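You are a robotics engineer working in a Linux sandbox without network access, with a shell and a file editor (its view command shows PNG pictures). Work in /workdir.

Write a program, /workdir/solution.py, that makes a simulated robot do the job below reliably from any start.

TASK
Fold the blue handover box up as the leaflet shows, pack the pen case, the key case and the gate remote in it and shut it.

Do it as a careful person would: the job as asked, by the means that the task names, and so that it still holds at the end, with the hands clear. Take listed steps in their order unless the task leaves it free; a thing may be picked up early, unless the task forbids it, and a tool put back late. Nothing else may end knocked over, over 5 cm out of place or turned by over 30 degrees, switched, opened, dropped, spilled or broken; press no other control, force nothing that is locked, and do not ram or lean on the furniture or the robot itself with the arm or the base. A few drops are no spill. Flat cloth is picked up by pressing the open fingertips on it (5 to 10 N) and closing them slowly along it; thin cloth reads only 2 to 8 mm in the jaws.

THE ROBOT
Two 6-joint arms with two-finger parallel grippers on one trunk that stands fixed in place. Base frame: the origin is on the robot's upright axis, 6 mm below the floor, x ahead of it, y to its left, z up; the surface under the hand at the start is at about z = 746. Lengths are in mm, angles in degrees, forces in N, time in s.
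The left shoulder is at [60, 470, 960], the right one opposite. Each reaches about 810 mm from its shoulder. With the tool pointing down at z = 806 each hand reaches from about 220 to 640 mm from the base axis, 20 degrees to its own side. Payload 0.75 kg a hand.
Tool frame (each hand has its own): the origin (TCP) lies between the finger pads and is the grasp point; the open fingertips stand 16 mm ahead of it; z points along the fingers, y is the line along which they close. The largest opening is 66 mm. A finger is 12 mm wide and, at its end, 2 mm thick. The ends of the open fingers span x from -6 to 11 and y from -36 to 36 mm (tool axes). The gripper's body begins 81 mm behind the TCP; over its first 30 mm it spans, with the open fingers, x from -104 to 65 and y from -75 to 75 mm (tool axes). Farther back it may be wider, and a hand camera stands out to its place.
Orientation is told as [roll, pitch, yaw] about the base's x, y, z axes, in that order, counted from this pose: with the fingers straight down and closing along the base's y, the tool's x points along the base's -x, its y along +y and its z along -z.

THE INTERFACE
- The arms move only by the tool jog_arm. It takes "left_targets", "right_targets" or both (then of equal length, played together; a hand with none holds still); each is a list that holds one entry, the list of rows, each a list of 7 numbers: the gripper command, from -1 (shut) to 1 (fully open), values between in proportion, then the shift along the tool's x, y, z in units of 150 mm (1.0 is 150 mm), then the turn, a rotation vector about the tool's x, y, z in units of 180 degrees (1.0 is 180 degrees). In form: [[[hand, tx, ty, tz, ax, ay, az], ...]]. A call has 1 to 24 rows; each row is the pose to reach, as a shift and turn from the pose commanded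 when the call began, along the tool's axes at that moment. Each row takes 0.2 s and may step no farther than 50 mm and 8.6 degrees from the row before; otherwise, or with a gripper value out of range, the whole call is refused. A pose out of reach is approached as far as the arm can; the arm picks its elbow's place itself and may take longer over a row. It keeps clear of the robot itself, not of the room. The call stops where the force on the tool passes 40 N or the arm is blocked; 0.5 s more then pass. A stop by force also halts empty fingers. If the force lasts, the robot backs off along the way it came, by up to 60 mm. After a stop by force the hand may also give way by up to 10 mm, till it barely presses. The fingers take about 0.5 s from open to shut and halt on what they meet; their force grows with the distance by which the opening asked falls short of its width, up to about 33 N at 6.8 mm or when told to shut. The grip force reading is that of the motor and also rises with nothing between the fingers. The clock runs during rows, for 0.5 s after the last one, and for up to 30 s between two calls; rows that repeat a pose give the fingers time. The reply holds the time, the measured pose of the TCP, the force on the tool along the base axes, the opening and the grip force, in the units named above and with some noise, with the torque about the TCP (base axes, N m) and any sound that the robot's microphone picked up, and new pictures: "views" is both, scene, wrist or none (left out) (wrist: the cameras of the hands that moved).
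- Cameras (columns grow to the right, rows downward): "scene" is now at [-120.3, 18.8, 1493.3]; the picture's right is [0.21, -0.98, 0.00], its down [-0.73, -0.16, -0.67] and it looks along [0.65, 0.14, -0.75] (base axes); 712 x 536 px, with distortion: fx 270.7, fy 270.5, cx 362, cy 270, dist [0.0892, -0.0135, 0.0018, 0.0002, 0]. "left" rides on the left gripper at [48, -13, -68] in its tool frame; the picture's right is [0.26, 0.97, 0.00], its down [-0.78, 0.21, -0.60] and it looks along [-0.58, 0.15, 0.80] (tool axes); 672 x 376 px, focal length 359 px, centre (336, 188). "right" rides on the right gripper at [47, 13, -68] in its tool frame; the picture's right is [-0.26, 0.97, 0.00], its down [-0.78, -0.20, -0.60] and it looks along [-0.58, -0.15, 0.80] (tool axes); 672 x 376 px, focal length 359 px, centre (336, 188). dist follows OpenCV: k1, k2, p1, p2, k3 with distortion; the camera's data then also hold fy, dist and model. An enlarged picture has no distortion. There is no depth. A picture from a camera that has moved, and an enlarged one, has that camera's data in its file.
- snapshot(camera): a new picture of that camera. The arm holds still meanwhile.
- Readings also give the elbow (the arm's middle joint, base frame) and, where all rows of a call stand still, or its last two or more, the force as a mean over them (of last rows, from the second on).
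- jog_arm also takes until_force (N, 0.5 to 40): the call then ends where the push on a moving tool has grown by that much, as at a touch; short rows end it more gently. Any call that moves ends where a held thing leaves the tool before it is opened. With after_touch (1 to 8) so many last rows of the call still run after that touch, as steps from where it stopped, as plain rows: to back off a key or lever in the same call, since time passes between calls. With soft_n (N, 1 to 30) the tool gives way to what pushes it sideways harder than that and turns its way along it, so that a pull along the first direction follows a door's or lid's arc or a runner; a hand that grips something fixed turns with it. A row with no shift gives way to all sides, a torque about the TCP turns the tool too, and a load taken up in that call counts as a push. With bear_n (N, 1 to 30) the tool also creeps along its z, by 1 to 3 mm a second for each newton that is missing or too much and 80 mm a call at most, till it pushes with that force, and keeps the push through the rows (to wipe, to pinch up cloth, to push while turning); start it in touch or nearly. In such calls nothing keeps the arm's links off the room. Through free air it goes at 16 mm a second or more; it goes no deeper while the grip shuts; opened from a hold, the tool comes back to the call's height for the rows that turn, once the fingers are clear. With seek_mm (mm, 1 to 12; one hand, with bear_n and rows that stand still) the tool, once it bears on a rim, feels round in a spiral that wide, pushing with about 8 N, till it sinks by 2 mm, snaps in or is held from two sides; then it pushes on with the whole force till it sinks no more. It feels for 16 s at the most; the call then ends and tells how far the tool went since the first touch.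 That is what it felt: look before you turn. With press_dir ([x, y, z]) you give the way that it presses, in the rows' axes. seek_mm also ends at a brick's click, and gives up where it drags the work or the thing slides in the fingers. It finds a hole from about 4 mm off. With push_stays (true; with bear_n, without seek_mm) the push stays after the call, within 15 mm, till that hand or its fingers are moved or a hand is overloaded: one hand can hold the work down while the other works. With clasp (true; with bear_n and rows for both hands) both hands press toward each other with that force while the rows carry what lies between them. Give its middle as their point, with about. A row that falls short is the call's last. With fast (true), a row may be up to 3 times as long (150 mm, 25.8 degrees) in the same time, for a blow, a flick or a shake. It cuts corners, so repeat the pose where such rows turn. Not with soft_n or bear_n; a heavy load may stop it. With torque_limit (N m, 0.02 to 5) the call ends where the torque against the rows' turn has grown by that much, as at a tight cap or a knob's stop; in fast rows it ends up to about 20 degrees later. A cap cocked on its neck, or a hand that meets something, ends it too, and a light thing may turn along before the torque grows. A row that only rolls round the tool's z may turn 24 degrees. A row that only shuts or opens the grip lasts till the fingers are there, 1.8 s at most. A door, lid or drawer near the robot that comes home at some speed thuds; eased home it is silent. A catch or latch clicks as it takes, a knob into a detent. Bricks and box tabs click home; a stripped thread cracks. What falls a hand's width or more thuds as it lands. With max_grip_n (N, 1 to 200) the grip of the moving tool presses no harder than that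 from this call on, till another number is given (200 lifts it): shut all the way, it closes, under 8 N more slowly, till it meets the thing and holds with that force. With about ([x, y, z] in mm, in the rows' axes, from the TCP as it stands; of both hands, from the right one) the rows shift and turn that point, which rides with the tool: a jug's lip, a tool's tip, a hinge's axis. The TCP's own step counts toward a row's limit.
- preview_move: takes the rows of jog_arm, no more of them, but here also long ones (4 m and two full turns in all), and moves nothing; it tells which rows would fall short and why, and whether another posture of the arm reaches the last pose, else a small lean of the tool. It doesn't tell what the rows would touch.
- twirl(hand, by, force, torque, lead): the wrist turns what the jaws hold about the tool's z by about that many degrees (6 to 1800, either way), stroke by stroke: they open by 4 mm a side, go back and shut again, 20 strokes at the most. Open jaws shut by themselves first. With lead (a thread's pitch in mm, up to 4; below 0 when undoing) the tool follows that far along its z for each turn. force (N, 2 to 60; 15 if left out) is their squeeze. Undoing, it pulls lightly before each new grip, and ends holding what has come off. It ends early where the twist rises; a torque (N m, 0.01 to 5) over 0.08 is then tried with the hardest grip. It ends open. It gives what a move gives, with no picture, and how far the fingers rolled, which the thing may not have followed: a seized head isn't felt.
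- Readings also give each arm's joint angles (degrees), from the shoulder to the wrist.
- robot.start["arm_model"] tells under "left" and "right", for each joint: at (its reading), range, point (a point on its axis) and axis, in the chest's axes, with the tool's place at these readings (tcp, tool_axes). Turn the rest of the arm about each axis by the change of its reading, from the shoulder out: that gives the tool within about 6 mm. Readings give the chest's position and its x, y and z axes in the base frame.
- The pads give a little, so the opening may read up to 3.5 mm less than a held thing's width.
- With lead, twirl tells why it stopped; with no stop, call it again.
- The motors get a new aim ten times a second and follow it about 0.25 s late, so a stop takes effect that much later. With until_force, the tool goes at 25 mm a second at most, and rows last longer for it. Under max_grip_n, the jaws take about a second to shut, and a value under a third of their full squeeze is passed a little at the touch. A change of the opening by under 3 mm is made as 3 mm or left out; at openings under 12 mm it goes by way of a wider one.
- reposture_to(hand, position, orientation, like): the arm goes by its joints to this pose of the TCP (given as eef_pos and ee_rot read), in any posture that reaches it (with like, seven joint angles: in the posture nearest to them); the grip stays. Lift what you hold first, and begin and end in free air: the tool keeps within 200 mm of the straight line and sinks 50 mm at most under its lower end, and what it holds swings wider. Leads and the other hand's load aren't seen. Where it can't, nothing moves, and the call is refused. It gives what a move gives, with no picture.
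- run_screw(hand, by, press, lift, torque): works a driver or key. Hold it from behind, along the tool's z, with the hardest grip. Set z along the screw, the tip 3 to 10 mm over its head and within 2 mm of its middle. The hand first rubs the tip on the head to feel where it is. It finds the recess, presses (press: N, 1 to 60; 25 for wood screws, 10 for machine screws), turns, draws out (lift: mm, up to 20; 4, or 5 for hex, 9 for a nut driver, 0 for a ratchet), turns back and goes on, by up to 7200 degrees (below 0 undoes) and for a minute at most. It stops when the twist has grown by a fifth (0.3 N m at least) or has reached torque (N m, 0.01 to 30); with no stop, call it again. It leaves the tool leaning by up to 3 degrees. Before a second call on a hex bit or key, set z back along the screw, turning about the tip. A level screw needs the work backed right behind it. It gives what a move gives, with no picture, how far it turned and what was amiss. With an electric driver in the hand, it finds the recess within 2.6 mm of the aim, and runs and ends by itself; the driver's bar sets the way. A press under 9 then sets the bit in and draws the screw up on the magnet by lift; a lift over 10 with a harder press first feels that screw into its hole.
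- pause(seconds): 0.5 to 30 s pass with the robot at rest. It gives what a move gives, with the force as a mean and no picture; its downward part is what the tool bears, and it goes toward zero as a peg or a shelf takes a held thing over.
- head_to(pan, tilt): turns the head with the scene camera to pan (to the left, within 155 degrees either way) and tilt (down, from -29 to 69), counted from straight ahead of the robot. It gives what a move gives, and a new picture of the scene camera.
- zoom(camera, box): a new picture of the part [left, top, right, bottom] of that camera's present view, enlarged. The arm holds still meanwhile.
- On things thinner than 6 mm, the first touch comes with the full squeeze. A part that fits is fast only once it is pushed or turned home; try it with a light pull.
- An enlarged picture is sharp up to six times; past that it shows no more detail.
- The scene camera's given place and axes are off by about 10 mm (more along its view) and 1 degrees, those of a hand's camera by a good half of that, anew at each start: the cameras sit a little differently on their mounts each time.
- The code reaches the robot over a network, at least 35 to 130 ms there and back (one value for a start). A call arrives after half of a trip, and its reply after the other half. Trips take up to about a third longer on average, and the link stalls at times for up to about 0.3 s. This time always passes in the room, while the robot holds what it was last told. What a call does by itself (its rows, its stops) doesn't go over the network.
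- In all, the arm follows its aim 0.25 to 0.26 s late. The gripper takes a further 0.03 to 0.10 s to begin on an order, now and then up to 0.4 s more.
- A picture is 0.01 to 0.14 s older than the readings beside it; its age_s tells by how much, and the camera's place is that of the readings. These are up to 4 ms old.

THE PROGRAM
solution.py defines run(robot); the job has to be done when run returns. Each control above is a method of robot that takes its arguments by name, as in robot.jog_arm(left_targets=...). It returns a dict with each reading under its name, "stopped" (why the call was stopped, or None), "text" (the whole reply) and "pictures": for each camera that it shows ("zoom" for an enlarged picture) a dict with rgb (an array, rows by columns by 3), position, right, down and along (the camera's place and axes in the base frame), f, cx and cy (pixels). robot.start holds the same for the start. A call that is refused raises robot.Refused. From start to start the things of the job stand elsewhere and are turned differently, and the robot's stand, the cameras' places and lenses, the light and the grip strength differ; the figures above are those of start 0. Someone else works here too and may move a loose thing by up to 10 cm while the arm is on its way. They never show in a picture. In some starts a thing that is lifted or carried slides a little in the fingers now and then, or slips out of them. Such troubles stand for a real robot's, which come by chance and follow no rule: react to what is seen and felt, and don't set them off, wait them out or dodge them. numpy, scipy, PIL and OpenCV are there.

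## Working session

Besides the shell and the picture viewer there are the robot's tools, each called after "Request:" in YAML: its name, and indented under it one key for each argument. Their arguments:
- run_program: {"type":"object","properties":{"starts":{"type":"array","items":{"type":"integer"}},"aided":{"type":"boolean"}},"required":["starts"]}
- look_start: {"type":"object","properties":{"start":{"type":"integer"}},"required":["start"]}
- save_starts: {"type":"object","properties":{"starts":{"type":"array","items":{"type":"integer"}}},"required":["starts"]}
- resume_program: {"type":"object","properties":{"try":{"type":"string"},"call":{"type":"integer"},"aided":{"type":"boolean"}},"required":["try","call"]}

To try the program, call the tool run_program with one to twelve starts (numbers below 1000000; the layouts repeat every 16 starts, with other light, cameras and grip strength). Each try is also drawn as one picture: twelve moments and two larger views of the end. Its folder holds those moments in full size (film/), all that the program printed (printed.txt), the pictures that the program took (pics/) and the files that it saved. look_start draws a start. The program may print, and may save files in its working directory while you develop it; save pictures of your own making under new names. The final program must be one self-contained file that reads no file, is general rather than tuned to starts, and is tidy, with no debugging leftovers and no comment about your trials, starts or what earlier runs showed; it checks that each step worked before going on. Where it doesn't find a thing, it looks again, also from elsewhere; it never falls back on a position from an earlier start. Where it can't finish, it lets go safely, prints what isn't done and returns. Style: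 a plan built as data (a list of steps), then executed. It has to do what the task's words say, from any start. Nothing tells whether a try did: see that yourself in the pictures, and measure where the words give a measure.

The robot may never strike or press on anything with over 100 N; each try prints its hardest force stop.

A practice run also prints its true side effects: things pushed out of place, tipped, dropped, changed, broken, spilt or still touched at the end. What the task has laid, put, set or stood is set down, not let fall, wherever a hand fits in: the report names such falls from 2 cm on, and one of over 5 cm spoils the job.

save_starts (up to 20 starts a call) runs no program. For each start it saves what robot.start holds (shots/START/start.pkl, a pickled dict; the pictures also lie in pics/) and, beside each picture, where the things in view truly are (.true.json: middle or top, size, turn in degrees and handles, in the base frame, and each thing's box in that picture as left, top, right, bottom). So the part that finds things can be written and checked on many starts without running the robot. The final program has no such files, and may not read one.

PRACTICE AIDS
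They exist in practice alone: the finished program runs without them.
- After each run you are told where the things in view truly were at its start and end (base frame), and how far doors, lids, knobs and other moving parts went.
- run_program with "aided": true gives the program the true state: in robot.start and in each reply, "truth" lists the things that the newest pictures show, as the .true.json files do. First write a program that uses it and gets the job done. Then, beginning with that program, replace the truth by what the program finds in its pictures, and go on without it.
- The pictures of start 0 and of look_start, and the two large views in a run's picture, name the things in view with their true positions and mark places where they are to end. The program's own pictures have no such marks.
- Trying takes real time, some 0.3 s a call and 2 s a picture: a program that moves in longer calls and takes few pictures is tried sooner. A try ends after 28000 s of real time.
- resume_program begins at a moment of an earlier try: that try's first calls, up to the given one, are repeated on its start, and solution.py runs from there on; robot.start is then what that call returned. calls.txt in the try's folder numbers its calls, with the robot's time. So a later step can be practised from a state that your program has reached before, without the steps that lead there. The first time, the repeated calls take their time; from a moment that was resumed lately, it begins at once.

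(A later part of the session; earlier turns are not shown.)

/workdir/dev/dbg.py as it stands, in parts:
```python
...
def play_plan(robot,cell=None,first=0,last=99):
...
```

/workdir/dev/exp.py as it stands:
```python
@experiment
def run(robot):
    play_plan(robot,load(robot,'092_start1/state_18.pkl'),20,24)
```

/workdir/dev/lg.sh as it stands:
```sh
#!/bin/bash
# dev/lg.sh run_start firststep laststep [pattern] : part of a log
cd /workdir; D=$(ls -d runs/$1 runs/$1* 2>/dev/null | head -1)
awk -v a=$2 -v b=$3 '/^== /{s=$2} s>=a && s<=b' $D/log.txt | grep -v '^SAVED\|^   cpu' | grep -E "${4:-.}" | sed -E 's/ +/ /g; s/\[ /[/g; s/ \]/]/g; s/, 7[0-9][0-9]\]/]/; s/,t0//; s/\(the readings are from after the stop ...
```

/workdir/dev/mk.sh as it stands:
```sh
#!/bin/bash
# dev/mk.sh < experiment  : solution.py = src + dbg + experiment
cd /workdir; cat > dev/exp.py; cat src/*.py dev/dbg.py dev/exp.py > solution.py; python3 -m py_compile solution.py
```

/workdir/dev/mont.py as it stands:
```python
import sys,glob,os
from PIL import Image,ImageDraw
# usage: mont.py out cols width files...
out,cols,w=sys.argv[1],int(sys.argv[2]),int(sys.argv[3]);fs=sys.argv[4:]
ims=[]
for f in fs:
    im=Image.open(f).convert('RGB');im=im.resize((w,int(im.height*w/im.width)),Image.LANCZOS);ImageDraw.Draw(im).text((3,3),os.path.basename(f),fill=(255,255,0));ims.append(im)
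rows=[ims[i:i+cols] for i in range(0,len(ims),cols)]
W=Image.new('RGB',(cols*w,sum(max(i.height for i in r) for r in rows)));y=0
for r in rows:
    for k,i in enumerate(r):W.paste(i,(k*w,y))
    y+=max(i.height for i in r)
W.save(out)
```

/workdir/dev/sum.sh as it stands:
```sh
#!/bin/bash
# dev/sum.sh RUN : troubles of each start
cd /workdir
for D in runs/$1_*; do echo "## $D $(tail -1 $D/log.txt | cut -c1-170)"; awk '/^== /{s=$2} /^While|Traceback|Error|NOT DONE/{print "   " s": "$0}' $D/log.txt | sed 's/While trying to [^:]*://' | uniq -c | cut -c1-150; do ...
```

View /workdir/pics/m.png

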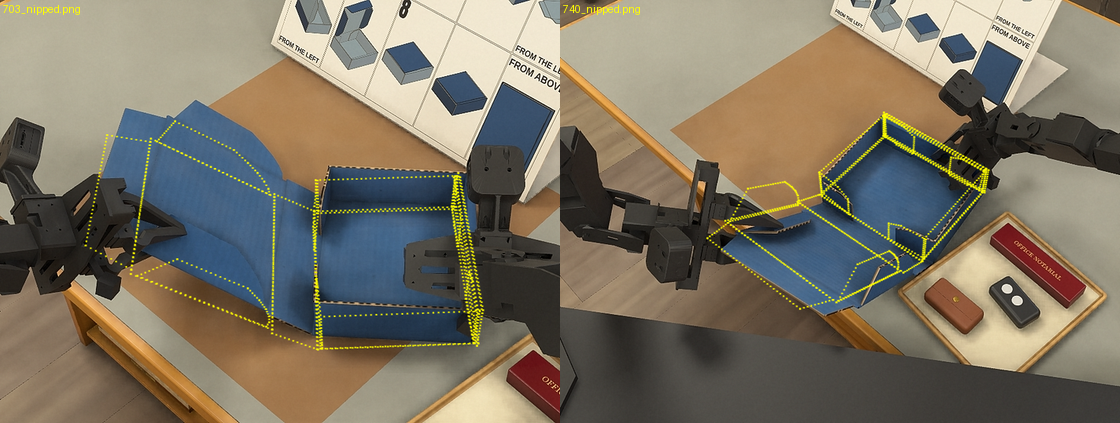

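```bash
cd /workdir && bash dev/mk.sh <<'E'
@experiment
def run(robot):
    play_plan(robot)
E
df -h /workdir | tail -1
```

```text
/dev/vda        252G   18G   64G  22% /
```

Request:
run_program:
  starts: [17,31,24,35,38,16,18,21,27,42,30,23]
  aided: true

```text
start 17: the program ran to its end; ended at 2066 s after 850 calls; force stops 4, the hardest at 48 N; side effects: none; picture: runs/098_start17/film.png
truly, at the start (base frame, mm): blue handover box middle [324.0, 180.0, 748.0], turned 18.0 degrees; pen case middle [460.0, -154.0, 762.0], turned -85.0 degrees; blue handover box inside top [323.0, 181.0, 750.0], turned 18.0 degrees; key case middle [331.0, -135.0, 762.0], turned -82.0 degrees; gate remote middle [397.0, -177.0, 761.0], turned -94.0 degrees; handover goods tray middle [396.0, -157.0, 752.0], turned -87.0 degrees; blue handover box right side middle [438.0, 216.0, 748.0], turned to 0.0 degrees (shut 90.0, open 0.0); blue handover box back wall middle [292.0, 280.0, 748.0], turned to -0.0 degrees (shut 90.0, open 0.0); blue handover box front wall middle [355.0, 80.0, 748.0], turned to -0.0 degrees (shut 90.0, open 0.0); blue handover box right back ear middle [406.0, 315.0, 748.0], turned to 0.0 degrees (shut 90.0, open 0.0); blue handover box right front ear middle [469.0, 116.0, 748.0], turned to -0.0 degrees (shut 90.0, open 0.0); blue handover box inner wall middle [373.0, 25.0, 748.0], turned to -0.0 degrees (shut 90.0, open 0.0); blue handover box wall top middle [364.0, 52.0, 748.0], turned to -0.0 degrees (shut 90.0, open 0.0); blue handover box left side middle [210.0, 144.0, 748.0], turned to 0.0 degrees (shut 90.0, open 0.0); blue handover box left front ear middle [242.0, 44.0, 748.0], turned to -0.0 degrees (shut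 90.0, open 0.0); blue handover box lid middle [262.0, 374.0, 748.0], turned to 0.0 degrees (shut 90.0, open 0.0)
truly, at the end (base frame, mm): blue handover box middle [461.0, 75.0, 748.0], turned 39.0 degrees; pen case middle [460.0, -155.0, 762.0], turned -85.0 degrees; blue handover box inside top [460.0, 76.0, 750.0], turned 39.0 degrees; key case middle [330.0, -136.0, 762.0], turned -82.0 degrees; gate remote middle [397.0, -178.0, 761.0], turned -94.0 degrees; blue handover box lid flap middle [279.0, 297.0, 822.0], turned to -7.0 degrees (shut 90.0, open 0.0); blue handover box right lid wing middle [412.0, 284.0, 811.0], turned to 74.8 degrees (shut 90.0, open 0.0); blue handover box lid middle [336.0, 227.0, 792.0], turned to -1.7 degrees (shut 90.0, open 0.0)
truly, parts that move: blue handover box right side turns from 90 (shut) to 0 (open) degrees: 0 at the start, 0 to 144.8 on the way, 89.2 at the end; blue handover box back wall turns from 90 (shut) to 0 (open) degrees: -0 at the start, -3.6 to 80.7 on the way, 21.7 at the end; blue handover box front wall turns from 90 (shut) to 0 (open) degrees: -0 at the start, -0 to 90.4 on the way, 89.4 at the end; blue handover box right back ear turns from 90 (shut) to 0 (open) degrees: 0 at the start, -19.9 to 149.7 on the way, 88.5 at the end; blue handover box right front ear turns from 90 (shut) to 0 (open) degrees: -0 at the start, -19.6 to 142.7 on the way, 89.6 at the end; blue handover box inner wall turns from 90 (shut) to 0 (open) degrees: -0 at the start, -0 to 108 on the way, 94.1 at the end; blue handover box wall top turns from 90 (shut) to 0 (open) degrees: -0 at the start, -0 to 89.9 on the way, 85 at the end; blue handover box left side turns from 90 (shut) to 0 (open) degrees: 0 at the start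, 0 to 145.1 on the way, 89.1 at the end

start 31: the program ran to its end; ended at 1719 s after 787 calls; force stops 1, the hardest at 42 N; side effects: none; picture: runs/098_start31/film.png
truly, at the start (base frame, mm): blue handover box middle [354.0, 232.0, 735.0], turned -18.0 degrees; pen case middle [461.0, -88.0, 748.0], turned -63.0 degrees; blue handover box inside top [355.0, 233.0, 736.0], turned -18.0 degrees; key case middle [335.0, -120.0, 748.0], turned -60.0 degrees; gate remote middle [412.0, -133.0, 747.0], turned -72.0 degrees; blue handover box front wall middle [322.0, 132.0, 735.0], turned to -0.0 degrees (shut 90.0, open 0.0); blue handover box right side middle [468.0, 195.0, 735.0], turned to 0.0 degrees (shut 90.0, open 0.0); blue handover box wall top middle [314.0, 104.0, 735.0], turned to -0.0 degrees (shut 90.0, open 0.0); blue handover box right front ear middle [436.0, 95.0, 735.0], turned to -0.0 degrees (shut 90.0, open 0.0); blue handover box inner wall middle [305.0, 77.0, 735.0], turned to -0.0 degrees (shut 90.0, open 0.0); blue handover box back wall middle [386.0, 331.0, 735.0], turned to -0.0 degrees (shut 90.0, open 0.0); blue handover box left side middle [240.0, 268.0, 735.0], turned to 0.0 degrees (shut 90.0, open 0.0); blue handover box right back ear middle [500.0, 294.0, 735.0], turned to 0.0 degrees (shut 90.0, open 0.0); blue handover box left front ear middle [208.0, 168.0, 735.0], turned to -0.0 degrees (shut 90.0, open 0.0); blue handover box left back ear middle [272.0, 367.0, 735.0], turned to 0.0 degrees (shut 90.0, open 0.0); blue handover box lid middle [417.0, 426.0, 735.0], turned to 0.0 degrees (shut 90.0, open 0.0)
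truly, at the end (base frame, mm): blue handover box middle [341.0, 77.0, 735.0], turned 15.0 degrees; pen case middle [332.0, 106.0, 746.0], turned 15.0 degrees; blue handover box inside top [341.0, 79.0, 736.0], turned 15.0 degrees; key case middle [313.0, 43.0, 746.0], turned -166.0 degrees
truly, parts that move: blue handover box front wall turns from 90 (shut) to 0 (open) degrees: -0 at the start, -0 to 90.4 on the way, 89.4 at the end; blue handover box right side turns from 90 (shut) to 0 (open) degrees: 0 at the start, 0 to 145.7 on the way, 89.7 at the end; blue handover box wall top turns from 90 (shut) to 0 (open) degrees: -0 at the start, -0 to 94.3 on the way, 89 at the end; blue handover box right front ear turns from 90 (shut) to 0 (open) degrees: -0 at the start, -22.2 to 143.4 on the way, 89.6 at the end; blue handover box inner wall turns from 90 (shut) to 0 (open) degrees: -0 at the start, -0 to 105.7 on the way, 90.2 at the end; blue handover box back wall turns from 90 (shut) to 0 (open) degrees: -0 at the start, -0.4 to 90.5 on the way, 87.7 at the end; blue handover box left side turns from 90 (shut) to 0 (open) degrees: 0 at the start, 0 to 144.3 on the way, 89.7 at the end; blue handover box right back ear turns from 90 (shut) to 0 (open) degrees: 0 at the start, -22.5 to 147.8 on the way, 89.5 at the end

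start 24: the program ran to its end; ended at 1952 s after 876 calls; force stops 1, the hardest at 40 N; side effects: none; picture: runs/098_start24/film.png
truly, at the start (base frame, mm): blue handover box middle [443.0, 265.0, 733.0], turned -169.0 degrees; pen case middle [592.0, -143.0, 746.0], turned -79.0 degrees; blue handover box inside top [443.0, 263.0, 734.0], turned -169.0 degrees; key case middle [461.0, -139.0, 746.0], turned -76.0 degrees; gate remote middle [532.0, -173.0, 745.0], turned -88.0 degrees; blue handover box back wall middle [463.0, 162.0, 733.0], turned to -0.0 degrees (shut 90.0, open 0.0); blue handover box right side middle [325.0, 242.0, 733.0], turned to 0.0 degrees (shut 90.0, open 0.0); blue handover box right back ear middle [345.0, 140.0, 733.0], turned to 0.0 degrees (shut 90.0, open 0.0); blue handover box front wall middle [423.0, 367.0, 733.0], turned to -0.0 degrees (shut 90.0, open 0.0); blue handover box right front ear middle [306.0, 345.0, 733.0], turned to -0.0 degrees (shut 90.0, open 0.0); blue handover box lid middle [481.0, 64.0, 733.0], turned to 0.0 degrees (shut 90.0, open 0.0); blue handover box right lid wing middle [375.0, 40.0, 733.0], turned to 0.0 degrees (shut 90.0, open 0.0); blue handover box left side middle [560.0, 287.0, 733.0], turned to 0.0 degrees (shut 90.0, open 0.0); blue handover box left back ear middle [580.0, 185.0, 733.0], turned to 0.0 degrees (shut 90.0, open 0.0); blue handover box wall top middle [418.0, 396.0, 733.0], turned to -0.0 degrees (shut 90.0, open 0.0); blue handover box inner wall middle [412.0, 424.0, 733.0], turned to -0.0 degrees (shut 90.0, open 0.0)
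truly, at the end (base frame, mm): blue handover box middle [405.0, 19.0, 733.0], turned 4.0 degrees; pen case middle [399.0, 48.0, 744.0], turned 6.0 degrees; blue handover box inside top [405.0, 21.0, 734.0], turned 4.0 degrees; key case middle [370.0, -9.0, 744.0], turned -176.0 degrees
truly, parts that move: blue handover box back wall turns from 90 (shut) to 0 (open) degrees: -0 at the start, -0.9 to 90.5 on the way, 87.7 at the end; blue handover box right side turns from 90 (shut) to 0 (open) degrees: 0 at the start, 0 to 144.7 on the way, 89.7 at the end; blue handover box right back ear turns from 90 (shut) to 0 (open) degrees: 0 at the start, -19.7 to 150.3 on the way, 89.6 at the end; blue handover box front wall turns from 90 (shut) to 0 (open) degrees: -0 at the start, -0.1 to 90.4 on the way, 89.4 at the end; blue handover box right front ear turns from 90 (shut) to 0 (open) degrees: -0 at the start, -19.4 to 138.1 on the way, 89.6 at the end; blue handover box lid turns from 90 (shut) to 0 (open) degrees: 0 at the start, -2 to 94.9 on the way, 94.8 at the end; blue handover box right lid wing turns from 90 (shut) to 0 (open) degrees: 0 at the start, -0.3 to 158.2 on the way, 93.8 at the end; blue handover box left side turns from 90 (shut) to 0 (open) degrees: 0 at the start, 0 to 143.7 on the way, 89.7 at the end

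start 35: the program ran to its end; ended at 2838 s after 1389 calls; force stops 1, the hardest at 40 N; side effects: none; picture: runs/098_start35/film.png
truly, at the start (base frame, mm): blue handover box middle [413.0, 125.0, 740.0], turned 26.0 degrees; pen case middle [497.0, -225.0, 754.0], turned -88.0 degrees; blue handover box inside top [412.0, 127.0, 742.0], turned 26.0 degrees; key case middle [369.0, -201.0, 754.0], turned -85.0 degrees; gate remote middle [433.0, -246.0, 753.0], turned -97.0 degrees; blue handover box left side middle [305.0, 72.0, 740.0], turned to 0.0 degrees (shut 90.0, open 0.0); blue handover box left back ear middle [259.0, 165.0, 740.0], turned to 0.0 degrees (shut 90.0, open 0.0); blue handover box left front ear middle [352.0, -22.0, 740.0], turned to -0.0 degrees (shut 90.0, open 0.0); blue handover box back wall middle [366.0, 219.0, 740.0], turned to -0.0 degrees (shut 90.0, open 0.0); blue handover box front wall middle [459.0, 31.0, 740.0], turned to -0.0 degrees (shut 90.0, open 0.0); blue handover box wall top middle [472.0, 5.0, 740.0], turned to -0.0 degrees (shut 90.0, open 0.0); handover goods tray middle [433.0, -226.0, 744.0], turned -90.0 degrees; blue handover box inner wall middle [485.0, -20.0, 740.0], turned to -0.0 degrees (shut 90.0, open 0.0); blue handover box left lid wing middle [223.0, 262.0, 740.0], turned to 0.0 degrees (shut 90.0, open 0.0); blue handover box right side middle [520.0, 178.0, 740.0], turned to -0.0 degrees (shut 90.0, open 0.0); blue handover box lid middle [322.0, 308.0, 740.0], turned to -0.0 degrees (shut 90.0, open 0.0)
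truly, at the end (base frame, mm): blue handover box middle [390.0, 83.0, 740.0], turned 19.0 degrees; blue handover box inside top [389.0, 85.0, 742.0], turned 19.0 degrees; key case middle [363.0, 47.0, 752.0], turned -162.0 degrees
truly, parts that move: blue handover box left side turns from 90 (shut) to 0 (open) degrees: 0 at the start, 0 to 144.8 on the way, 89.7 at the end; blue handover box left back ear turns from 90 (shut) to 0 (open) degrees: 0 at the start, -19.9 to 145.1 on the way, 89.5 at the end; blue handover box left front ear turns from 90 (shut) to 0 (open) degrees: -0 at the start, -19.6 to 143.4 on the way, 89.6 at the end; blue handover box back wall turns from 90 (shut) to 0 (open) degrees: -0 at the start, -0.4 to 90.5 on the way, 87.7 at the end; blue handover box front wall turns from 90 (shut) to 0 (open) degrees: -0 at the start, -0 to 90.4 on the way, 89.4 at the end; blue handover box wall top turns from 90 (shut) to 0 (open) degrees: -0 at the start, -0 to 93.3 on the way, 88.6 at the end; blue handover box inner wall turns from 90 (shut) to 0 (open) degrees: -0 at the start, -0 to 108.4 on the way, 90.6 at the end; blue handover box left lid wing turns from 90 (shut) to 0 (open) degrees: 0 at the start, -3 to 155.5 on the way, 91.9 at the end

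start 38: the program ran to its end; ended at 2767 s after 1182 calls; force stops 0; side effects: none; picture: runs/098_start38/film.png
truly, at the start (base frame, mm): blue handover box middle [400.0, 77.0, 751.0], turned 18.0 degrees; pen case middle [425.0, -229.0, 764.0], turned -84.0 degrees; blue handover box inside top [399.0, 78.0, 752.0], turned 18.0 degrees; key case middle [295.0, -212.0, 764.0], turned -81.0 degrees; gate remote middle [362.0, -253.0, 763.0], turned -93.0 degrees; handover goods tray middle [361.0, -233.0, 754.0], turned -86.0 degrees; blue handover box left side middle [286.0, 41.0, 751.0], turned to 0.0 degrees (shut 90.0, open 0.0); blue handover box left back ear middle [254.0, 140.0, 751.0], turned to 0.0 degrees (shut 90.0, open 0.0); blue handover box left front ear middle [318.0, -59.0, 751.0], turned to -0.0 degrees (shut 90.0, open 0.0); blue handover box back wall middle [368.0, 177.0, 751.0], turned to -0.0 degrees (shut 90.0, open 0.0); blue handover box front wall middle [432.0, -23.0, 751.0], turned to -0.0 degrees (shut 90.0, open 0.0); blue handover box wall top middle [440.0, -51.0, 751.0], turned to -0.0 degrees (shut 90.0, open 0.0); blue handover box left lid wing middle [233.0, 242.0, 751.0], turned to 0.0 degrees (shut 90.0, open 0.0); blue handover box inner wall middle [449.0, -78.0, 751.0], turned to -0.0 degrees (shut 90.0, open 0.0); blue handover box lid middle [338.0, 272.0, 751.0], turned to 0.0 degrees (shut 90.0, open 0.0); blue handover box right side middle [514.0, 113.0, 751.0], turned to 0.0 degrees (shut 90.0, open 0.0)
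truly, at the end (base frame, mm): blue handover box middle [427.0, 53.0, 751.0], turned 21.0 degrees; pen case middle [420.0, 81.0, 762.0], turned -159.0 degrees; blue handover box inside top [426.0, 55.0, 752.0], turned 21.0 degrees; key case middle [402.0, 18.0, 762.0], turned -158.0 degrees
truly, parts that move: blue handover box left side turns from 90 (shut) to 0 (open) degrees: 0 at the start, 0 to 143.2 on the way, 89.7 at the end; blue handover box left back ear turns from 90 (shut) to 0 (open) degrees: 0 at the start, -15 to 146.9 on the way, 89.5 at the end; blue handover box left front ear turns from 90 (shut) to 0 (open) degrees: -0 at the start, -14.8 to 136.5 on the way, 89.6 at the end; blue handover box back wall turns from 90 (shut) to 0 (open) degrees: -0 at the start, -0.8 to 90.5 on the way, 87.7 at the end; blue handover box front wall turns from 90 (shut) to 0 (open) degrees: -0 at the start, -0.1 to 90.3 on the way, 89.5 at the end; blue handover box wall top turns from 90 (shut) to 0 (open) degrees: -0 at the start, -0 to 84.1 on the way, 83.4 at the end; blue handover box left lid wing turns from 90 (shut) to 0 (open) degrees: 0 at the start, -1.6 to 164 on the way, 97.7 at the end; blue handover box inner wall turns from 90 (shut) to 0 (open) degrees: -0 at the start, -0 to 111.7 on the way, 95.8 at the end

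start 16: the program ran to its end; ended at 1629 s after 729 calls; force stops 0; side effects: none; picture: runs/098_start16/film.png
truly, at the start (base frame, mm): blue handover box middle [463.0, 194.0, 737.0], turned -6.0 degrees; pen case middle [538.0, -149.0, 750.0], turned -81.0 degrees; blue handover box inside top [464.0, 196.0, 738.0], turned -6.0 degrees; key case middle [408.0, -139.0, 750.0], turned -78.0 degrees; gate remote middle [477.0, -176.0, 749.0], turned -90.0 degrees; handover goods tray middle [475.0, -156.0, 740.0], turned -83.0 degrees; blue handover box inner wall middle [446.0, 33.0, 737.0], turned to -0.0 degrees (shut 90.0, open 0.0); blue handover box left front ear middle [333.0, 103.0, 737.0], turned to -0.0 degrees (shut 90.0, open 0.0); blue handover box wall top middle [449.0, 61.0, 737.0], turned to -0.0 degrees (shut 90.0, open 0.0); blue handover box front wall middle [452.0, 90.0, 737.0], turned to -0.0 degrees (shut 90.0, open 0.0); blue handover box left side middle [344.0, 207.0, 737.0], turned to 0.0 degrees (shut 90.0, open 0.0); blue handover box left back ear middle [356.0, 311.0, 737.0], turned to 0.0 degrees (shut 90.0, open 0.0); blue handover box right front ear middle [571.0, 77.0, 737.0], turned to -0.0 degrees (shut 90.0, open 0.0); blue handover box back wall middle [475.0, 298.0, 737.0], turned to -0.0 degrees (shut 90.0, open 0.0)
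truly, at the end (base frame, mm): blue handover box middle [416.0, 31.0, 737.0], turned 5.0 degrees; pen case middle [419.0, 60.0, 748.0], turned -177.0 degrees; blue handover box inside top [416.0, 32.0, 738.0], turned 5.0 degrees; key case middle [380.0, 5.0, 748.0], turned -176.0 degrees
truly, parts that move: blue handover box inner wall turns from 90 (shut) to 0 (open) degrees: -0 at the start, -0 to 106.2 on the way, 90.4 at the end; blue handover box left front ear turns from 90 (shut) to 0 (open) degrees: -0 at the start, -18.6 to 135.5 on the way, 89.6 at the end; blue handover box wall top turns from 90 (shut) to 0 (open) degrees: -0 at the start, -0 to 96.5 on the way, 88.8 at the end; blue handover box front wall turns from 90 (shut) to 0 (open) degrees: -0 at the start, -0.1 to 90.4 on the way, 89.4 at the end; blue handover box left side turns from 90 (shut) to 0 (open) degrees: 0 at the start, 0 to 144.4 on the way, 89.7 at the end; blue handover box left back ear turns from 90 (shut) to 0 (open) degrees: 0 at the start, -19 to 145.2 on the way, 89.5 at the end; blue handover box right front ear turns from 90 (shut) to 0 (open) degrees: -0 at the start, -18.2 to 140.4 on the way, 89.6 at the end; blue handover box back wall turns from 90 (shut) to 0 (open) degrees: -0 at the start, -0.3 to 90.5 on the way, 87.8 at the end

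start 18: the program ran to its end; ended at 2076 s after 906 calls; force stops 0; side effects: none; picture: runs/098_start18/film.png
truly, at the start (base frame, mm): blue handover box middle [460.0, 181.0, 749.0], turned 14.0 degrees; pen case middle [471.0, -165.0, 763.0], turned -94.0 degrees; blue handover box inside top [459.0, 183.0, 751.0], turned 14.0 degrees; key case middle [346.0, -127.0, 763.0], turned -91.0 degrees; gate remote middle [405.0, -178.0, 762.0], turned -103.0 degrees; blue handover box left side middle [343.0, 153.0, 749.0], turned to 0.0 degrees (shut 90.0, open 0.0); blue handover box left front ear middle [368.0, 51.0, 749.0], turned to -0.0 degrees (shut 90.0, open 0.0); blue handover box front wall middle [484.0, 79.0, 749.0], turned to -0.0 degrees (shut 90.0, open 0.0); blue handover box left back ear middle [319.0, 255.0, 749.0], turned to 0.0 degrees (shut 90.0, open 0.0); blue handover box wall top middle [491.0, 51.0, 749.0], turned to -0.0 degrees (shut 90.0, open 0.0); blue handover box inner wall middle [498.0, 24.0, 749.0], turned to -0.0 degrees (shut 90.0, open 0.0); handover goods tray middle [407.0, -158.0, 753.0], turned -96.0 degrees; blue handover box back wall middle [435.0, 283.0, 749.0], turned to -0.0 degrees (shut 90.0, open 0.0); blue handover box left lid wing middle [305.0, 357.0, 749.0], turned to 0.0 degrees (shut 90.0, open 0.0); blue handover box right front ear middle [600.0, 107.0, 749.0], turned to -0.0 degrees (shut 90.0, open 0.0); blue handover box right side middle [576.0, 209.0, 749.0], turned to 0.0 degrees (shut 90.0, open 0.0)
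truly, at the end (base frame, mm): blue handover box middle [398.0, 40.0, 749.0], turned 5.0 degrees; blue handover box inside top [398.0, 42.0, 751.0], turned 5.0 degrees; key case middle [362.0, 13.0, 761.0], turned -175.0 degrees; gate remote middle [443.0, 20.0, 760.0], turned 6.0 degrees
truly, parts that move: blue handover box left side turns from 90 (shut) to 0 (open) degrees: 0 at the start, 0 to 145 on the way, 89.7 at the end; blue handover box left front ear turns from 90 (shut) to 0 (open) degrees: -0 at the start, -20.1 to 133.8 on the way, 89.6 at the end; blue handover box front wall turns from 90 (shut) to 0 (open) degrees: -0 at the start, -0.1 to 90.4 on the way, 89.4 at the end; blue handover box left back ear turns from 90 (shut) to 0 (open) degrees: 0 at the start, -20.3 to 145.1 on the way, 89.5 at the end; blue handover box wall top turns from 90 (shut) to 0 (open) degrees: -0 at the start, -0 to 94.4 on the way, 87 at the end; blue handover box inner wall turns from 90 (shut) to 0 (open) degrees: -0 at the start, -0 to 105.6 on the way, 92.2 at the end; blue handover box back wall turns from 90 (shut) to 0 (open) degrees: -0 at the start, -3.5 to 90.5 on the way, 87.9 at the end; blue handover box left lid wing turns from 90 (shut) to 0 (open) degrees: 0 at the start, -4.6 to 152.9 on the way, 89 at the end

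start 21: the program ran to its end; ended at 1907 s after 836 calls; force stops 0; side effects: none; picture: runs/098_start21/film.png
truly, at the start (base frame, mm): blue handover box middle [445.0, 213.0, 737.0], turned 8.0 degrees; pen case middle [456.0, -146.0, 751.0], turned -84.0 degrees; blue handover box inside top [445.0, 215.0, 739.0], turned 8.0 degrees; key case middle [327.0, -130.0, 751.0], turned -81.0 degrees; gate remote middle [394.0, -170.0, 750.0], turned -93.0 degrees; blue handover box left side middle [327.0, 197.0, 737.0], turned to 0.0 degrees (shut 90.0, open 0.0); blue handover box left front ear middle [342.0, 93.0, 737.0], turned to -0.0 degrees (shut 90.0, open 0.0); blue handover box left back ear middle [313.0, 300.0, 737.0], turned to 0.0 degrees (shut 90.0, open 0.0); blue handover box front wall middle [460.0, 110.0, 737.0], turned to -0.0 degrees (shut 90.0, open 0.0); blue handover box back wall middle [431.0, 317.0, 737.0], turned to -0.0 degrees (shut 90.0, open 0.0); blue handover box wall top middle [464.0, 81.0, 737.0], turned to -0.0 degrees (shut 90.0, open 0.0); blue handover box inner wall middle [468.0, 53.0, 737.0], turned to -0.0 degrees (shut 90.0, open 0.0); blue handover box right side middle [564.0, 230.0, 737.0], turned to 0.0 degrees (shut 90.0, open 0.0); blue handover box left lid wing middle [308.0, 404.0, 737.0], turned to 0.0 degrees (shut 90.0, open 0.0); blue handover box right front ear middle [578.0, 126.0, 737.0], turned to -0.0 degrees (shut 90.0, open 0.0); blue handover box lid middle [417.0, 416.0, 737.0], turned to 0.0 degrees (shut 90.0, open 0.0)
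truly, at the end (base frame, mm): blue handover box middle [392.0, 99.0, 737.0], turned 22.0 degrees; pen case middle [456.0, -146.0, 751.0], turned -84.0 degrees; blue handover box inside top [391.0, 101.0, 739.0], turned 22.0 degrees; key case middle [327.0, -130.0, 751.0], turned -81.0 degrees; gate remote middle [394.0, -170.0, 750.0], turned -93.0 degrees; blue handover box lid flap middle [280.0, 377.0, 737.0], turned to 0.0 degrees (shut 90.0, open 0.0); blue handover box right lid wing middle [415.0, 332.0, 737.0], turned to 0.4 degrees (shut 90.0, open 0.0); blue handover box lid middle [315.0, 289.0, 737.0], turned to -0.0 degrees (shut 90.0, open 0.0); blue handover box left lid wing middle [213.0, 251.0, 737.0], turned to 0.0 degrees (shut 90.0, open 0.0)
truly, parts that move: blue handover box left side turns from 90 (shut) to 0 (open) degrees: 0 at the start, 0 to 144.4 on the way, 86.2 at the end; blue handover box left front ear turns from 90 (shut) to 0 (open) degrees: -0 at the start, -18.4 to 137.6 on the way, 84.3 at the end; blue handover box left back ear turns from 90 (shut) to 0 (open) degrees: 0 at the start, -18.7 to 143.4 on the way, 84.7 at the end; blue handover box front wall turns from 90 (shut) to 0 (open) degrees: -0 at the start, -0 to 90.5 on the way, 51.4 at the end; blue handover box back wall turns from 90 (shut) to 0 (open) degrees: -0 at the start, -0.3 to 0.2 on the way, 0 at the end; blue handover box wall top turns from 90 (shut) to 0 (open) degrees: -0 at the start, -0 to 69 on the way, 39.6 at the end; blue handover box inner wall turns from 90 (shut) to 0 (open) degrees: -0 at the start, -0 to 120 on the way, 71.4 at the end; blue handover box right side turns from 90 (shut) to 0 (open) degrees: 0 at the start, 0 to 145.2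 on the way, 86.8 at the end

start 27: the program ran to its end; ended at 1769 s after 795 calls; force stops 0; side effects: none; picture: runs/098_start27/film.png
truly, at the start (base frame, mm): blue handover box middle [479.0, 88.0, 748.0], turned 5.0 degrees; pen case middle [532.0, -244.0, 762.0], turned -76.0 degrees; blue handover box inside top [479.0, 90.0, 750.0], turned 5.0 degrees; key case middle [402.0, -246.0, 762.0], turned -73.0 degrees; gate remote middle [474.0, -277.0, 761.0], turned -85.0 degrees; blue handover box left side middle [360.0, 77.0, 748.0], turned to 0.0 degrees (shut 90.0, open 0.0); handover goods tray middle [470.0, -257.0, 752.0], turned -78.0 degrees; blue handover box left back ear middle [351.0, 181.0, 748.0], turned to 0.0 degrees (shut 90.0, open 0.0); blue handover box left front ear middle [369.0, -27.0, 748.0], turned to -0.0 degrees (shut 90.0, open 0.0); blue handover box back wall middle [470.0, 192.0, 748.0], turned to -0.0 degrees (shut 90.0, open 0.0); blue handover box front wall middle [488.0, -17.0, 748.0], turned to -0.0 degrees (shut 90.0, open 0.0); blue handover box left lid wing middle [352.0, 285.0, 748.0], turned to 0.0 degrees (shut 90.0, open 0.0); blue handover box wall top middle [491.0, -45.0, 748.0], turned to -0.0 degrees (shut 90.0, open 0.0); blue handover box inner wall middle [493.0, -74.0, 748.0], turned to -0.0 degrees (shut 90.0, open 0.0); blue handover box lid middle [461.0, 291.0, 748.0], turned to 0.0 degrees (shut 90.0, open 0.0); blue handover box right side middle [598.0, 98.0, 748.0], turned to 0.0 degrees (shut 90.0, open 0.0)
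truly, at the end (base frame, mm): blue handover box middle [418.0, 12.0, 748.0], turned 23.0 degrees; pen case middle [410.0, 39.0, 760.0], turned -157.0 degrees; blue handover box inside top [417.0, 14.0, 750.0], turned 23.0 degrees; key case middle [390.0, -26.0, 760.0], turned 24.0 degrees
truly, parts that move: blue handover box left side turns from 90 (shut) to 0 (open) degrees: 0 at the start, 0 to 144.3 on the way, 89.7 at the end; blue handover box left back ear turns from 90 (shut) to 0 (open) degrees: 0 at the start, -18.5 to 148.1 on the way, 89.5 at the end; blue handover box left front ear turns from 90 (shut) to 0 (open) degrees: -0 at the start, -18.2 to 135.2 on the way, 89.6 at the end; blue handover box back wall turns from 90 (shut) to 0 (open) degrees: -0 at the start, -2.9 to 90.5 on the way, 87.7 at the end; blue handover box front wall turns from 90 (shut) to 0 (open) degrees: -0 at the start, -0.2 to 90.4 on the way, 89.4 at the end; blue handover box left lid wing turns from 90 (shut) to 0 (open) degrees: 0 at the start, -2.4 to 158.4 on the way, 92.5 at the end; blue handover box wall top turns from 90 (shut) to 0 (open) degrees: -0 at the start, -0 to 90.4 on the way, 90.4 at the end; blue handover box inner wall turns from 90 (shut) to 0 (open) degrees: -0 at the start, -0 to 107.1 on the way, 88.8 at the end

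start 42: the program ran to its end; ended at 2060 s after 874 calls; force stops 3, the hardest at 40 N; side effects: none; picture: runs/098_start42/film.png
truly, at the start (base frame, mm): blue handover box middle [404.0, 202.0, 750.0], turned 51.0 degrees; pen case middle [583.0, -99.0, 764.0], turned -70.0 degrees; blue handover box inside top [403.0, 203.0, 752.0], turned 51.0 degrees; key case middle [454.0, -114.0, 764.0], turned -67.0 degrees; gate remote middle [528.0, -137.0, 763.0], turned -79.0 degrees; blue handover box left side middle [328.0, 109.0, 750.0], turned to 0.0 degrees (shut 90.0, open 0.0); blue handover box left back ear middle [248.0, 175.0, 750.0], turned to 0.0 degrees (shut 90.0, open 0.0); blue handover box back wall middle [322.0, 268.0, 750.0], turned to -0.0 degrees (shut 90.0, open 0.0); blue handover box left front ear middle [410.0, 43.0, 750.0], turned to -0.0 degrees (shut 90.0, open 0.0); blue handover box front wall middle [485.0, 136.0, 750.0], turned to -0.0 degrees (shut 90.0, open 0.0); blue handover box left lid wing middle [174.0, 248.0, 750.0], turned to 0.0 degrees (shut 90.0, open 0.0); blue handover box wall top middle [508.0, 117.0, 750.0], turned to -0.0 degrees (shut 90.0, open 0.0); blue handover box lid middle [245.0, 330.0, 750.0], turned to -0.0 degrees (shut 90.0, open 0.0); blue handover box right side middle [479.0, 295.0, 750.0], turned to -0.0 degrees (shut 90.0, open 0.0); handover goods tray middle [522.0, -118.0, 754.0], turned -72.0 degrees; blue handover box inner wall middle [530.0, 100.0, 750.0], turned to -0.0 degrees (shut 90.0, open 0.0)
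truly, at the end (base frame, mm): blue handover box middle [411.0, 36.0, 750.0], turned 16.0 degrees; pen case middle [583.0, -100.0, 764.0], turned -70.0 degrees; blue handover box inside top [411.0, 38.0, 752.0], turned 16.0 degrees; key case middle [454.0, -115.0, 764.0], turned -67.0 degrees; gate remote middle [528.0, -138.0, 763.0], turned -79.0 degrees; blue handover box lid flap middle [330.0, 314.0, 816.0], turned to -8.3 degrees (shut 90.0, open 0.0); blue handover box right lid wing middle [443.0, 249.0, 809.0], turned to 85.5 degrees (shut 90.0, open 0.0); blue handover box lid middle [355.0, 226.0, 790.0], turned to -1.0 degrees (shut 90.0, open 0.0); blue handover box left lid wing middle [271.0, 198.0, 809.0], turned to 92.5 degrees (shut 90.0, open 0.0)
truly, parts that move: blue handover box left side turns from 90 (shut) to 0 (open) degrees: 0 at the start, 0 to 144.3 on the way, 89.5 at the end; blue handover box left back ear turns from 90 (shut) to 0 (open) degrees: 0 at the start, -18.6 to 146.2 on the way, 86.5 at the end; blue handover box back wall turns from 90 (shut) to 0 (open) degrees: -0 at the start, -0.2 to 81.5 on the way, 19 at the end; blue handover box left front ear turns from 90 (shut) to 0 (open) degrees: -0 at the start, -18.3 to 135.3 on the way, 89.6 at the end; blue handover box front wall turns from 90 (shut) to 0 (open) degrees: -0 at the start, -0.1 to 90.3 on the way, 89.4 at the end; blue handover box left lid wing turns from 90 (shut) to 0 (open) degrees: 0 at the start, -1.9 to 161.1 on the way, 92.5 at the end; blue handover box wall top turns from 90 (shut) to 0 (open) degrees: -0 at the start, -0 to 96.6 on the way, 89 at the end; blue handover box lid turns from 90 (shut) to 0 (open) degrees: -0 at the start, -2.9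 to 13.4 on the way, -1 at the end

start 30: the program ran to its end; ended at 2027 s after 913 calls; force stops 0; side effects: keybox remote was dropped, not set down; gate remote was let fall 7 cm into its place; picture: runs/098_start30/film.png
truly, at the start (base frame, mm): blue handover box middle [413.0, 20.0, 740.0], turned -37.0 degrees; pen case middle [399.0, -366.0, 754.0], turned -100.0 degrees; blue handover box inside top [414.0, 22.0, 742.0], turned -37.0 degrees; key case middle [278.0, -316.0, 754.0], turned -97.0 degrees; gate remote middle [332.0, -373.0, 753.0], turned -109.0 degrees; blue handover box left front ear middle [255.0, 8.0, 740.0], turned to -0.0 degrees (shut 90.0, open 0.0); blue handover box front wall middle [350.0, -63.0, 740.0], turned to -0.0 degrees (shut 90.0, open 0.0); blue handover box left side middle [317.0, 92.0, 740.0], turned to 0.0 degrees (shut 90.0, open 0.0); blue handover box wall top middle [333.0, -87.0, 740.0], turned to -0.0 degrees (shut 90.0, open 0.0); blue handover box inner wall middle [316.0, -109.0, 740.0], turned to 0.0 degrees (shut 90.0, open 0.0); blue handover box left back ear middle [380.0, 176.0, 740.0], turned to 0.0 degrees (shut 90.0, open 0.0); blue handover box right front ear middle [446.0, -135.0, 740.0], turned to -0.0 degrees (shut 90.0, open 0.0); blue handover box back wall middle [476.0, 104.0, 740.0], turned to -0.0 degrees (shut 90.0, open 0.0); blue handover box right side middle [509.0, -51.0, 740.0], turned to 0.0 degrees (shut 90.0, open 0.0); handover goods tray middle [336.0, -353.0, 744.0], turned -102.0 degrees; blue handover box right back ear middle [571.0, 32.0, 740.0], turned to 0.0 degrees (shut 90.0, open 0.0)
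truly, at the end (base frame, mm): blue handover box middle [423.0, 64.0, 740.0], turned 29.0 degrees; pen case middle [413.0, 91.0, 752.0], turned -153.0 degrees; blue handover box inside top [423.0, 65.0, 742.0], turned 29.0 degrees; key case middle [400.0, 22.0, 752.0], turned 28.0 degrees; gate remote middle [414.0, -483.0, 754.0], turned 57.0 degrees; blue handover box lid flap middle [301.0, 282.0, 861.0], turned to 62.3 degrees (shut 90.0, open 0.0); handover goods tray middle [337.0, -354.0, 744.0], turned -102.0 degrees; blue handover box right lid wing middle [413.0, 265.0, 822.0], turned to 91.7 degrees (shut 90.0, open 0.0); blue handover box lid middle [332.0, 227.0, 803.0], turned to -1.0 degrees (shut 90.0, open 0.0); blue handover box left lid wing middle [258.0, 178.0, 822.0], turned to 93.7 degrees (shut 90.0, open 0.0)
truly, parts that move: blue handover box left front ear turns from 90 (shut) to 0 (open) degrees: -0 at the start, -16.2 to 142.6 on the way, 89.6 at the end; blue handover box front wall turns from 90 (shut) to 0 (open) degrees: -0 at the start, -0 to 90.4 on the way, 89.4 at the end; blue handover box left side turns from 90 (shut) to 0 (open) degrees: 0 at the start, 0 to 143.5 on the way, 89.2 at the end; blue handover box wall top turns from 90 (shut) to 0 (open) degrees: -0 at the start, -0 to 93.2 on the way, 87.7 at the end; blue handover box inner wall turns from 90 (shut) to 0 (open) degrees: 0 at the start, 0 to 106 on the way, 91.4 at the end; blue handover box left back ear turns from 90 (shut) to 0 (open) degrees: 0 at the start, -16.5 to 145.5 on the way, 85.9 at the end; blue handover box right front ear turns from 90 (shut) to 0 (open) degrees: -0 at the start, -20.2 to 142.8 on the way, 89.6 at the end; blue handover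 box back wall turns from 90 (shut) to 0 (open) degrees: -0 at the start, -0.5 to 81.9 on the way, 30.7 at the end

start 23: the program ran to its end; ended at 483 s after 255 calls; force stops 1, the hardest at 40 N; side effects: keybox left back ear is still touched; picture: runs/098_start23/film.png
truly, at the start (base frame, mm): blue handover box middle [399.0, 16.0, 742.0], turned 0.0 degrees; pen case middle [455.0, -321.0, 756.0], turned -85.0 degrees; blue handover box inside top [399.0, 17.0, 744.0], turned 0.0 degrees; key case middle [326.0, -301.0, 756.0], turned -82.0 degrees; gate remote middle [392.0, -343.0, 755.0], turned -94.0 degrees; blue handover box left side middle [279.0, 15.0, 742.0], turned to 0.0 degrees (shut 90.0, open 0.0); blue handover box left front ear middle [280.0, -90.0, 742.0], turned to -0.0 degrees (shut 90.0, open 0.0); blue handover box front wall middle [400.0, -89.0, 742.0], turned to -0.0 degrees (shut 90.0, open 0.0); blue handover box wall top middle [400.0, -118.0, 742.0], turned to -0.0 degrees (shut 90.0, open 0.0); blue handover box left back ear middle [278.0, 119.0, 742.0], turned to 0.0 degrees (shut 90.0, open 0.0); blue handover box inner wall middle [400.0, -147.0, 742.0], turned to -0.0 degrees (shut 90.0, open 0.0); blue handover box back wall middle [398.0, 120.0, 742.0], turned to -0.0 degrees (shut 90.0, open 0.0); handover goods tray middle [391.0, -323.0, 746.0], turned -87.0 degrees; blue handover box right side middle [518.0, 17.0, 742.0], turned to 0.0 degrees (shut 90.0, open 0.0); blue handover box right front ear middle [519.0, -88.0, 742.0], turned to -0.0 degrees (shut 90.0, open 0.0); blue handover box left lid wing middle [288.0, 222.0, 742.0], turned to 0.0 degrees (shut 90.0, open 0.0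)
truly, at the end (base frame, mm): blue handover box middle [346.0, 64.0, 758.0], turned 51.0 degrees; pen case middle [455.0, -321.0, 756.0], turned -85.0 degrees; blue handover box inside top [344.0, 66.0, 760.0], turned 51.0 degrees; key case middle [326.0, -301.0, 756.0], turned -82.0 degrees; gate remote middle [392.0, -343.0, 755.0], turned -94.0 degrees; handover goods tray middle [391.0, -323.0, 746.0], turned -87.0 degrees; blue handover box right lid wing middle [257.0, 281.0, 744.0], turned to 0.3 degrees (shut 90.0, open 0.0); blue handover box right back ear middle [337.0, 219.0, 772.0], turned to 0.6 degrees (shut 90.0, open 0.0)
truly, parts that move: blue handover box left side turns from 90 (shut) to 0 (open) degrees: 0 at the start, 0 to 144.2 on the way, 82.8 at the end; blue handover box left front ear turns from 90 (shut) to 0 (open) degrees: -0 at the start, -18 to -0 on the way, -6.3 at the end; blue handover box front wall turns from 90 (shut) to 0 (open) degrees: -0 at the start, -0 to 0.5 on the way, 0 at the end; blue handover box wall top turns from 90 (shut) to 0 (open) degrees: -0 at the start, -0 to -0 on the way, -0 at the end; blue handover box left back ear turns from 90 (shut) to 0 (open) degrees: 0 at the start, -18.3 to 0 on the way, -6.7 at the end; blue handover box inner wall turns from 90 (shut) to 0 (open) degrees: -0 at the start, -0 to -0 on the way, -0 at the end; blue handover box back wall turns from 90 (shut) to 0 (open) degrees: -0 at the start, -1.4 to 0.4 on the way, 0.3 at the end; blue handover box right side turns from 90 (shut) to 0 (open) degrees: 0 at the start, 0 to 72.5 on the way, 36.9 at the end
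```

```bash
cd /workdir && bash dev/sum.sh 098 | cut -c1-110
```

```text
## runs/098_start16 ALL DONE box[416, 31, 737],5,t0 L~89.7 R~89.7 LF~89.6 RF~89.6 LB~89.5 RB~89.5 F~89.4 T~88.
## runs/098_start17 NOT DONE
      1    5:  the left arm was stopped
      4    23:  the wing leans out
      2    23:  the left arm was stopped
      1    23: NOT DONE
## runs/098_start18 ALL DONE box[398, 40, 749],5,t0 L~89.7 R~89.7 LF~89.6 RF~89.6 LB~89.5 RB~89.5 F~89.4 T~87.
      2    23:  the wing leans out
## runs/098_start21 NOT DONE
      6    16:  the front wall has not locked
      1    16: NOT DONE
## runs/098_start23 NOT DONE
      1    7:  the left arm was stopped
      5    7:  the box does not look as it should
      1    7: NOT DONE
## runs/098_start24 ALL DONE box[405, 19, 733],4,t0 L~89.7 R~89.7 LF~89.6 RF~89.6 LB~89.5 RB~89.6 F~89.4 T~90.
      1    5:  the left arm was stopped
      1    7:  the side does not stay up
## runs/098_start27 ALL DONE box[418, 12, 748],23,t0 L~89.7 R~89.7 LF~89.6 RF~89.6 LB~89.5 RB~89.5 F~89.4 T~90
## runs/098_start30 NOT DONE
      1    21:  the wing leans out
      1    26:  the key case is not in the hand
      1    27:  the gate remote is not in the hand
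      5    27:  the gate remote was not found
      1    27: NOT DONE
## runs/098_start31 ALL DONE box[341, 77, 735],15,t0 L~89.7 R~89.7 LF~89.6 RF~89.6 LB~89.5 RB~89.5 F~89.4 T~89
      1    7:  the left arm was stopped
## runs/098_start35 ALL DONE box[390, 83, 740],19,t0 L~89.7 R~89.7 LF~89.6 RF~89.6 LB~89.5 RB~89.5 F~89.4 T~88
      4    5:  the side does not stay up
      1    7:  the left arm was stopped
## runs/098_start38 ALL DONE box[427, 53, 751],21,t0 L~89.7 R~89.7 LF~89.6 RF~89.6 LB~89.5 RB~89.5 F~89.5 T~83
      3    16:  the front wall has not locked
      1    21:  the wing leans out
## runs/098_start42 NOT DONE
      3    23:  the wing leans out
      3    23:  the left arm was stopped
      1    23: NOT DONE
```

```bash
cd /workdir && for d in runs/098_*; do echo -n "${d#runs/098_start}: "; grep -h 'nipped' $d/log.txt | sed -E 's/.*tip \[ *(-?)[0-9.]+ .* w ([0-9.]+) ([0-9.]+) box[^ ]* [^ ]* [^ ]* (.*)/\1w\2,\3 \4;/' | sed -E 's/(flap|T|I|B|LB|RB|L|R)[=~]-?[0-9.]+ ?//g' | tr '\n' ' ' | cut -c1-420; echo; done
```

```text
16: -w18.2,2.1 lid=0.0 LW=158.2; w19.8,1.7 LF=89.7 RF=89.7 RW=156.4; 

17: -w19.0,2.2 lid=1.1 LW=156.2; w38.6,23.2 lid=4.3 RW=119.3; w41.2,26.5 RW=109.5; w41.2,22.9 lid=5.8; w40.5,27.5 RF=89.7 lid=4.0 RW=113.6; w41.2,27.0 RW=109.6; w38.9,26.0 RW=118.2; w41.4,22.9 lid=4.5 RW=108.9; w41.6,22.5 ; w38.4,23.9 RW=119.2; w41.4,23.7 lid=3.8 RW=109.4; w41.7,22.5 RW=108.5; w37.9,25.4 lid=2.7 RW=117.4; 

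18: -w19.0,2.0 LW=151.3; w35.8,33.3 lid=-6.0 RW=112.6; w40.3,31.2 lid=7.0 RW=107.5; w38.9,30.8 lid=4.6 RW=115.1; w40.0,27.2 lid=3.0 RW=110.8; w40.6,31.8 ; w40.9,26.9 lid=5.0; w19.9,1.6 RW=156.6; 

21: 
23: 
24: -w18.4,1.3 LW=154.1; w18.9,1.8 lid=0.2 RW=158.1; 

27: -w18.5,1.7 lid=-1.1 LW=158.4; w18.2,1.6 lid=0.6 RW=159.1; 

30: -w36.6,25.3 lid=0.6 LW=124.4; -w39.9,25.3 lid=5.7 LW=111.6; -w38.4,24.1 LW=114.8; -w39.6,25.4 lid=4.7 LW=114.9; -w39.3,24.5 ; -w15.0,1.3 LW=161.6; w18.6,1.4 RW=153.5; 

31: -w18.0,0.9 lid=-0.6 LW=157.1; -w16.2,2.0 LW=162.1; w18.5,1.2 RW=155.9; 

35: -w18.2,2.1 lid=1.0 LW=155.5; w18.7,1.8 RW=157.5; 

38: -w36.0,30.5 lid=0.1 LW=125.6; -w38.9,29.5 lid=5.7 LW=113.9; -w38.6,28.4 LW=115.5; -w38.9,27.7 lid=2.5 LW=115.9; -w16.2,1.0 lid=-0.5 LW=162.1; -w14.5,1.6 LW=163.8; w38.6,28.1 F=90.2 lid=3.8 RW=118.9; w37.3,31.0 RW=122.3; w15.2,1.5 lid=-0.9 RW=163.4; 

42: -w20.0,1.0 lid=-0.7 LW=148.6; -w15.5,2.3 LW=161.1; w38.0,32.3 lid=3.6 RW=120.4; w41.6,27.8 RW=107.7; w36.2,32.5 RW=124.4; w40.7,31.5 lid=2.8 RW=111.7; w36.7,27.1 lid=2.0 RW=123.7; w37.6,26.5 RW=121.5; w41.0,27.5 lid=2.2 RW=111.0; w40.3,31.6 lid=3.3 RW=112.9; w40.3,31.8 lid=5.1; w39.6,31.8 lid=2.2 RW=115.9; w41.2,27.2 lid=4.2 RW=109.8; w36.4,27.3 RW=120.7; w39.1,28.4 lid=4.2 RW=115.8; 
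```

```bash
cd /workdir && BOX=1 bash dev/lg.sh 098_start17 23 23 '.' | cut -c1-200 | head -14; BOX=1 bash dev/lg.sh 098_start30 21 21 '.' | cut -c1-200 | head -14; BOX=1 bash dev/lg.sh 098_start16 21 23 'TXT|nipped|stroke' | cut -c1-200; rm -f pics/m.png; python3 dev/mont.py pics/m.png 2 800 $(ls runs/098_start17/my/*_nipped.png | sed -n 2p) $(ls runs/098_start30/my/*_nipped.png | sed -n 2p)
```

```text
== 23 crease the right wing well
[568] look 510/599 [359. 64.] 0 B=31.5 flap=-10.0(-7.2) RW=87.4(85.8)
 plan 1.1 [434. 64.] 40 [0.0, 0.0]
[571] look 530/610 [434. 59.] 40 
 stroke left 132.0 -1 0 0.0
[577] nipped tip [31.7 210.5 94.6] F [3.1 -1. -0.6] w 38.6 23.2 box[428, 92],48,t1 B~32.9 lid=4.3 RW=119.3
[580] look 518/613 [437. 58.] 40 B=29.7 flap=-8.5(-7.2) RW=72.8(69.1)
[581] look 516/612 [437. 58.] 40 B=29.6 flap=-8.3(-7.2) RW=72.9(69.1)
 plan 0.2 [452. 43.] 40 [0.0, 0.0]
[585] look 521/616 [449. 44.] 41 
 stroke left 132.0 -1 0 0.0
[591] nipped tip [33.5 213.2 90.6] F [3.8 -0.2 -1.4] w 41.2 26.5 box[444, 75],49,t1 B~31.0 RW=109.5
[594] look 524/615 [450. 44.] 40 B=29.2 flap=-8.2(-7.2) RW=72.6(69.1)
[595] look 526/615 [450. 44.] 40 B=29.2 flap=-8.3(-7.2) RW=72.6(69.1)
== 21 crease the left wing well
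[581] look 477/568 [477. 56.] 7 B=35.0 flap=-8.8(-8.5) LW=87.3(85.1)
 plan 0.2 [477. 56.] -3 [0.0, 0.0]
[584] look 468/582 [475. 56.] -3 
 stroke left -132.0 1 0 0.0
[591] nipped tip [-27.5 208.8 97.8] F [-1.1 0.6 -4.5] w 36.6 25.3 box[488, 63],-9,t1 lid=0.6 LW=124.4
[594] look 493/576 [477. 56.] -3 B=35.3 flap=-10.1(-8.5) LW=72.3(74.0)
[595] look 498/576 [477. 56.] -3 B=35.3 flap=-10.3(-8.5) LW=72.3(74.0)
 plan 0.0 [477. 56.] -3 [0.0, 0.0]
[596] look 494/576 [477. 56.] -3 
 stroke left -132.0 1 0 0.0
[601] nipped tip [-28.9 208. 97.5] F [-2.7 0.6 -2.5] w 39.9 25.3 box[491, 61],-10,t1 lid=5.7 LW=111.6
[604] look 466/577 [477. 57.] -3 B=34.6 flap=-9.5(-8.4) LW=72.5(74.3)
[605] look 464/577 [477. 57.] -3 B=34.6 flap=-9.6(-8.4) LW=72.4(74.3)
 stroke left -126.0 1 0 0.2
 TXT 531 stopped in row 20 (left hand): the held thing left the tool
 TXT 532 stopped in row 1 (left hand): the held thing left the tool
[535] nipped tip [-29.6 206.9 95.6] F [-2.6 -0.8 1.4] w 18.2 2.1 box[451, 78],-9 B=33.1 lid=0.0 LW=158.2
 stroke left 72 1 0 0.0
 stroke left 132.0 -1 0 0.0
[576] nipped tip [29.8 212.1 91.6] F [2.9 -0.6 0.3] w 19.8 1.7 box[438, 77],39,t1 LF=89.7 RF=89.7 RW=156.4
```

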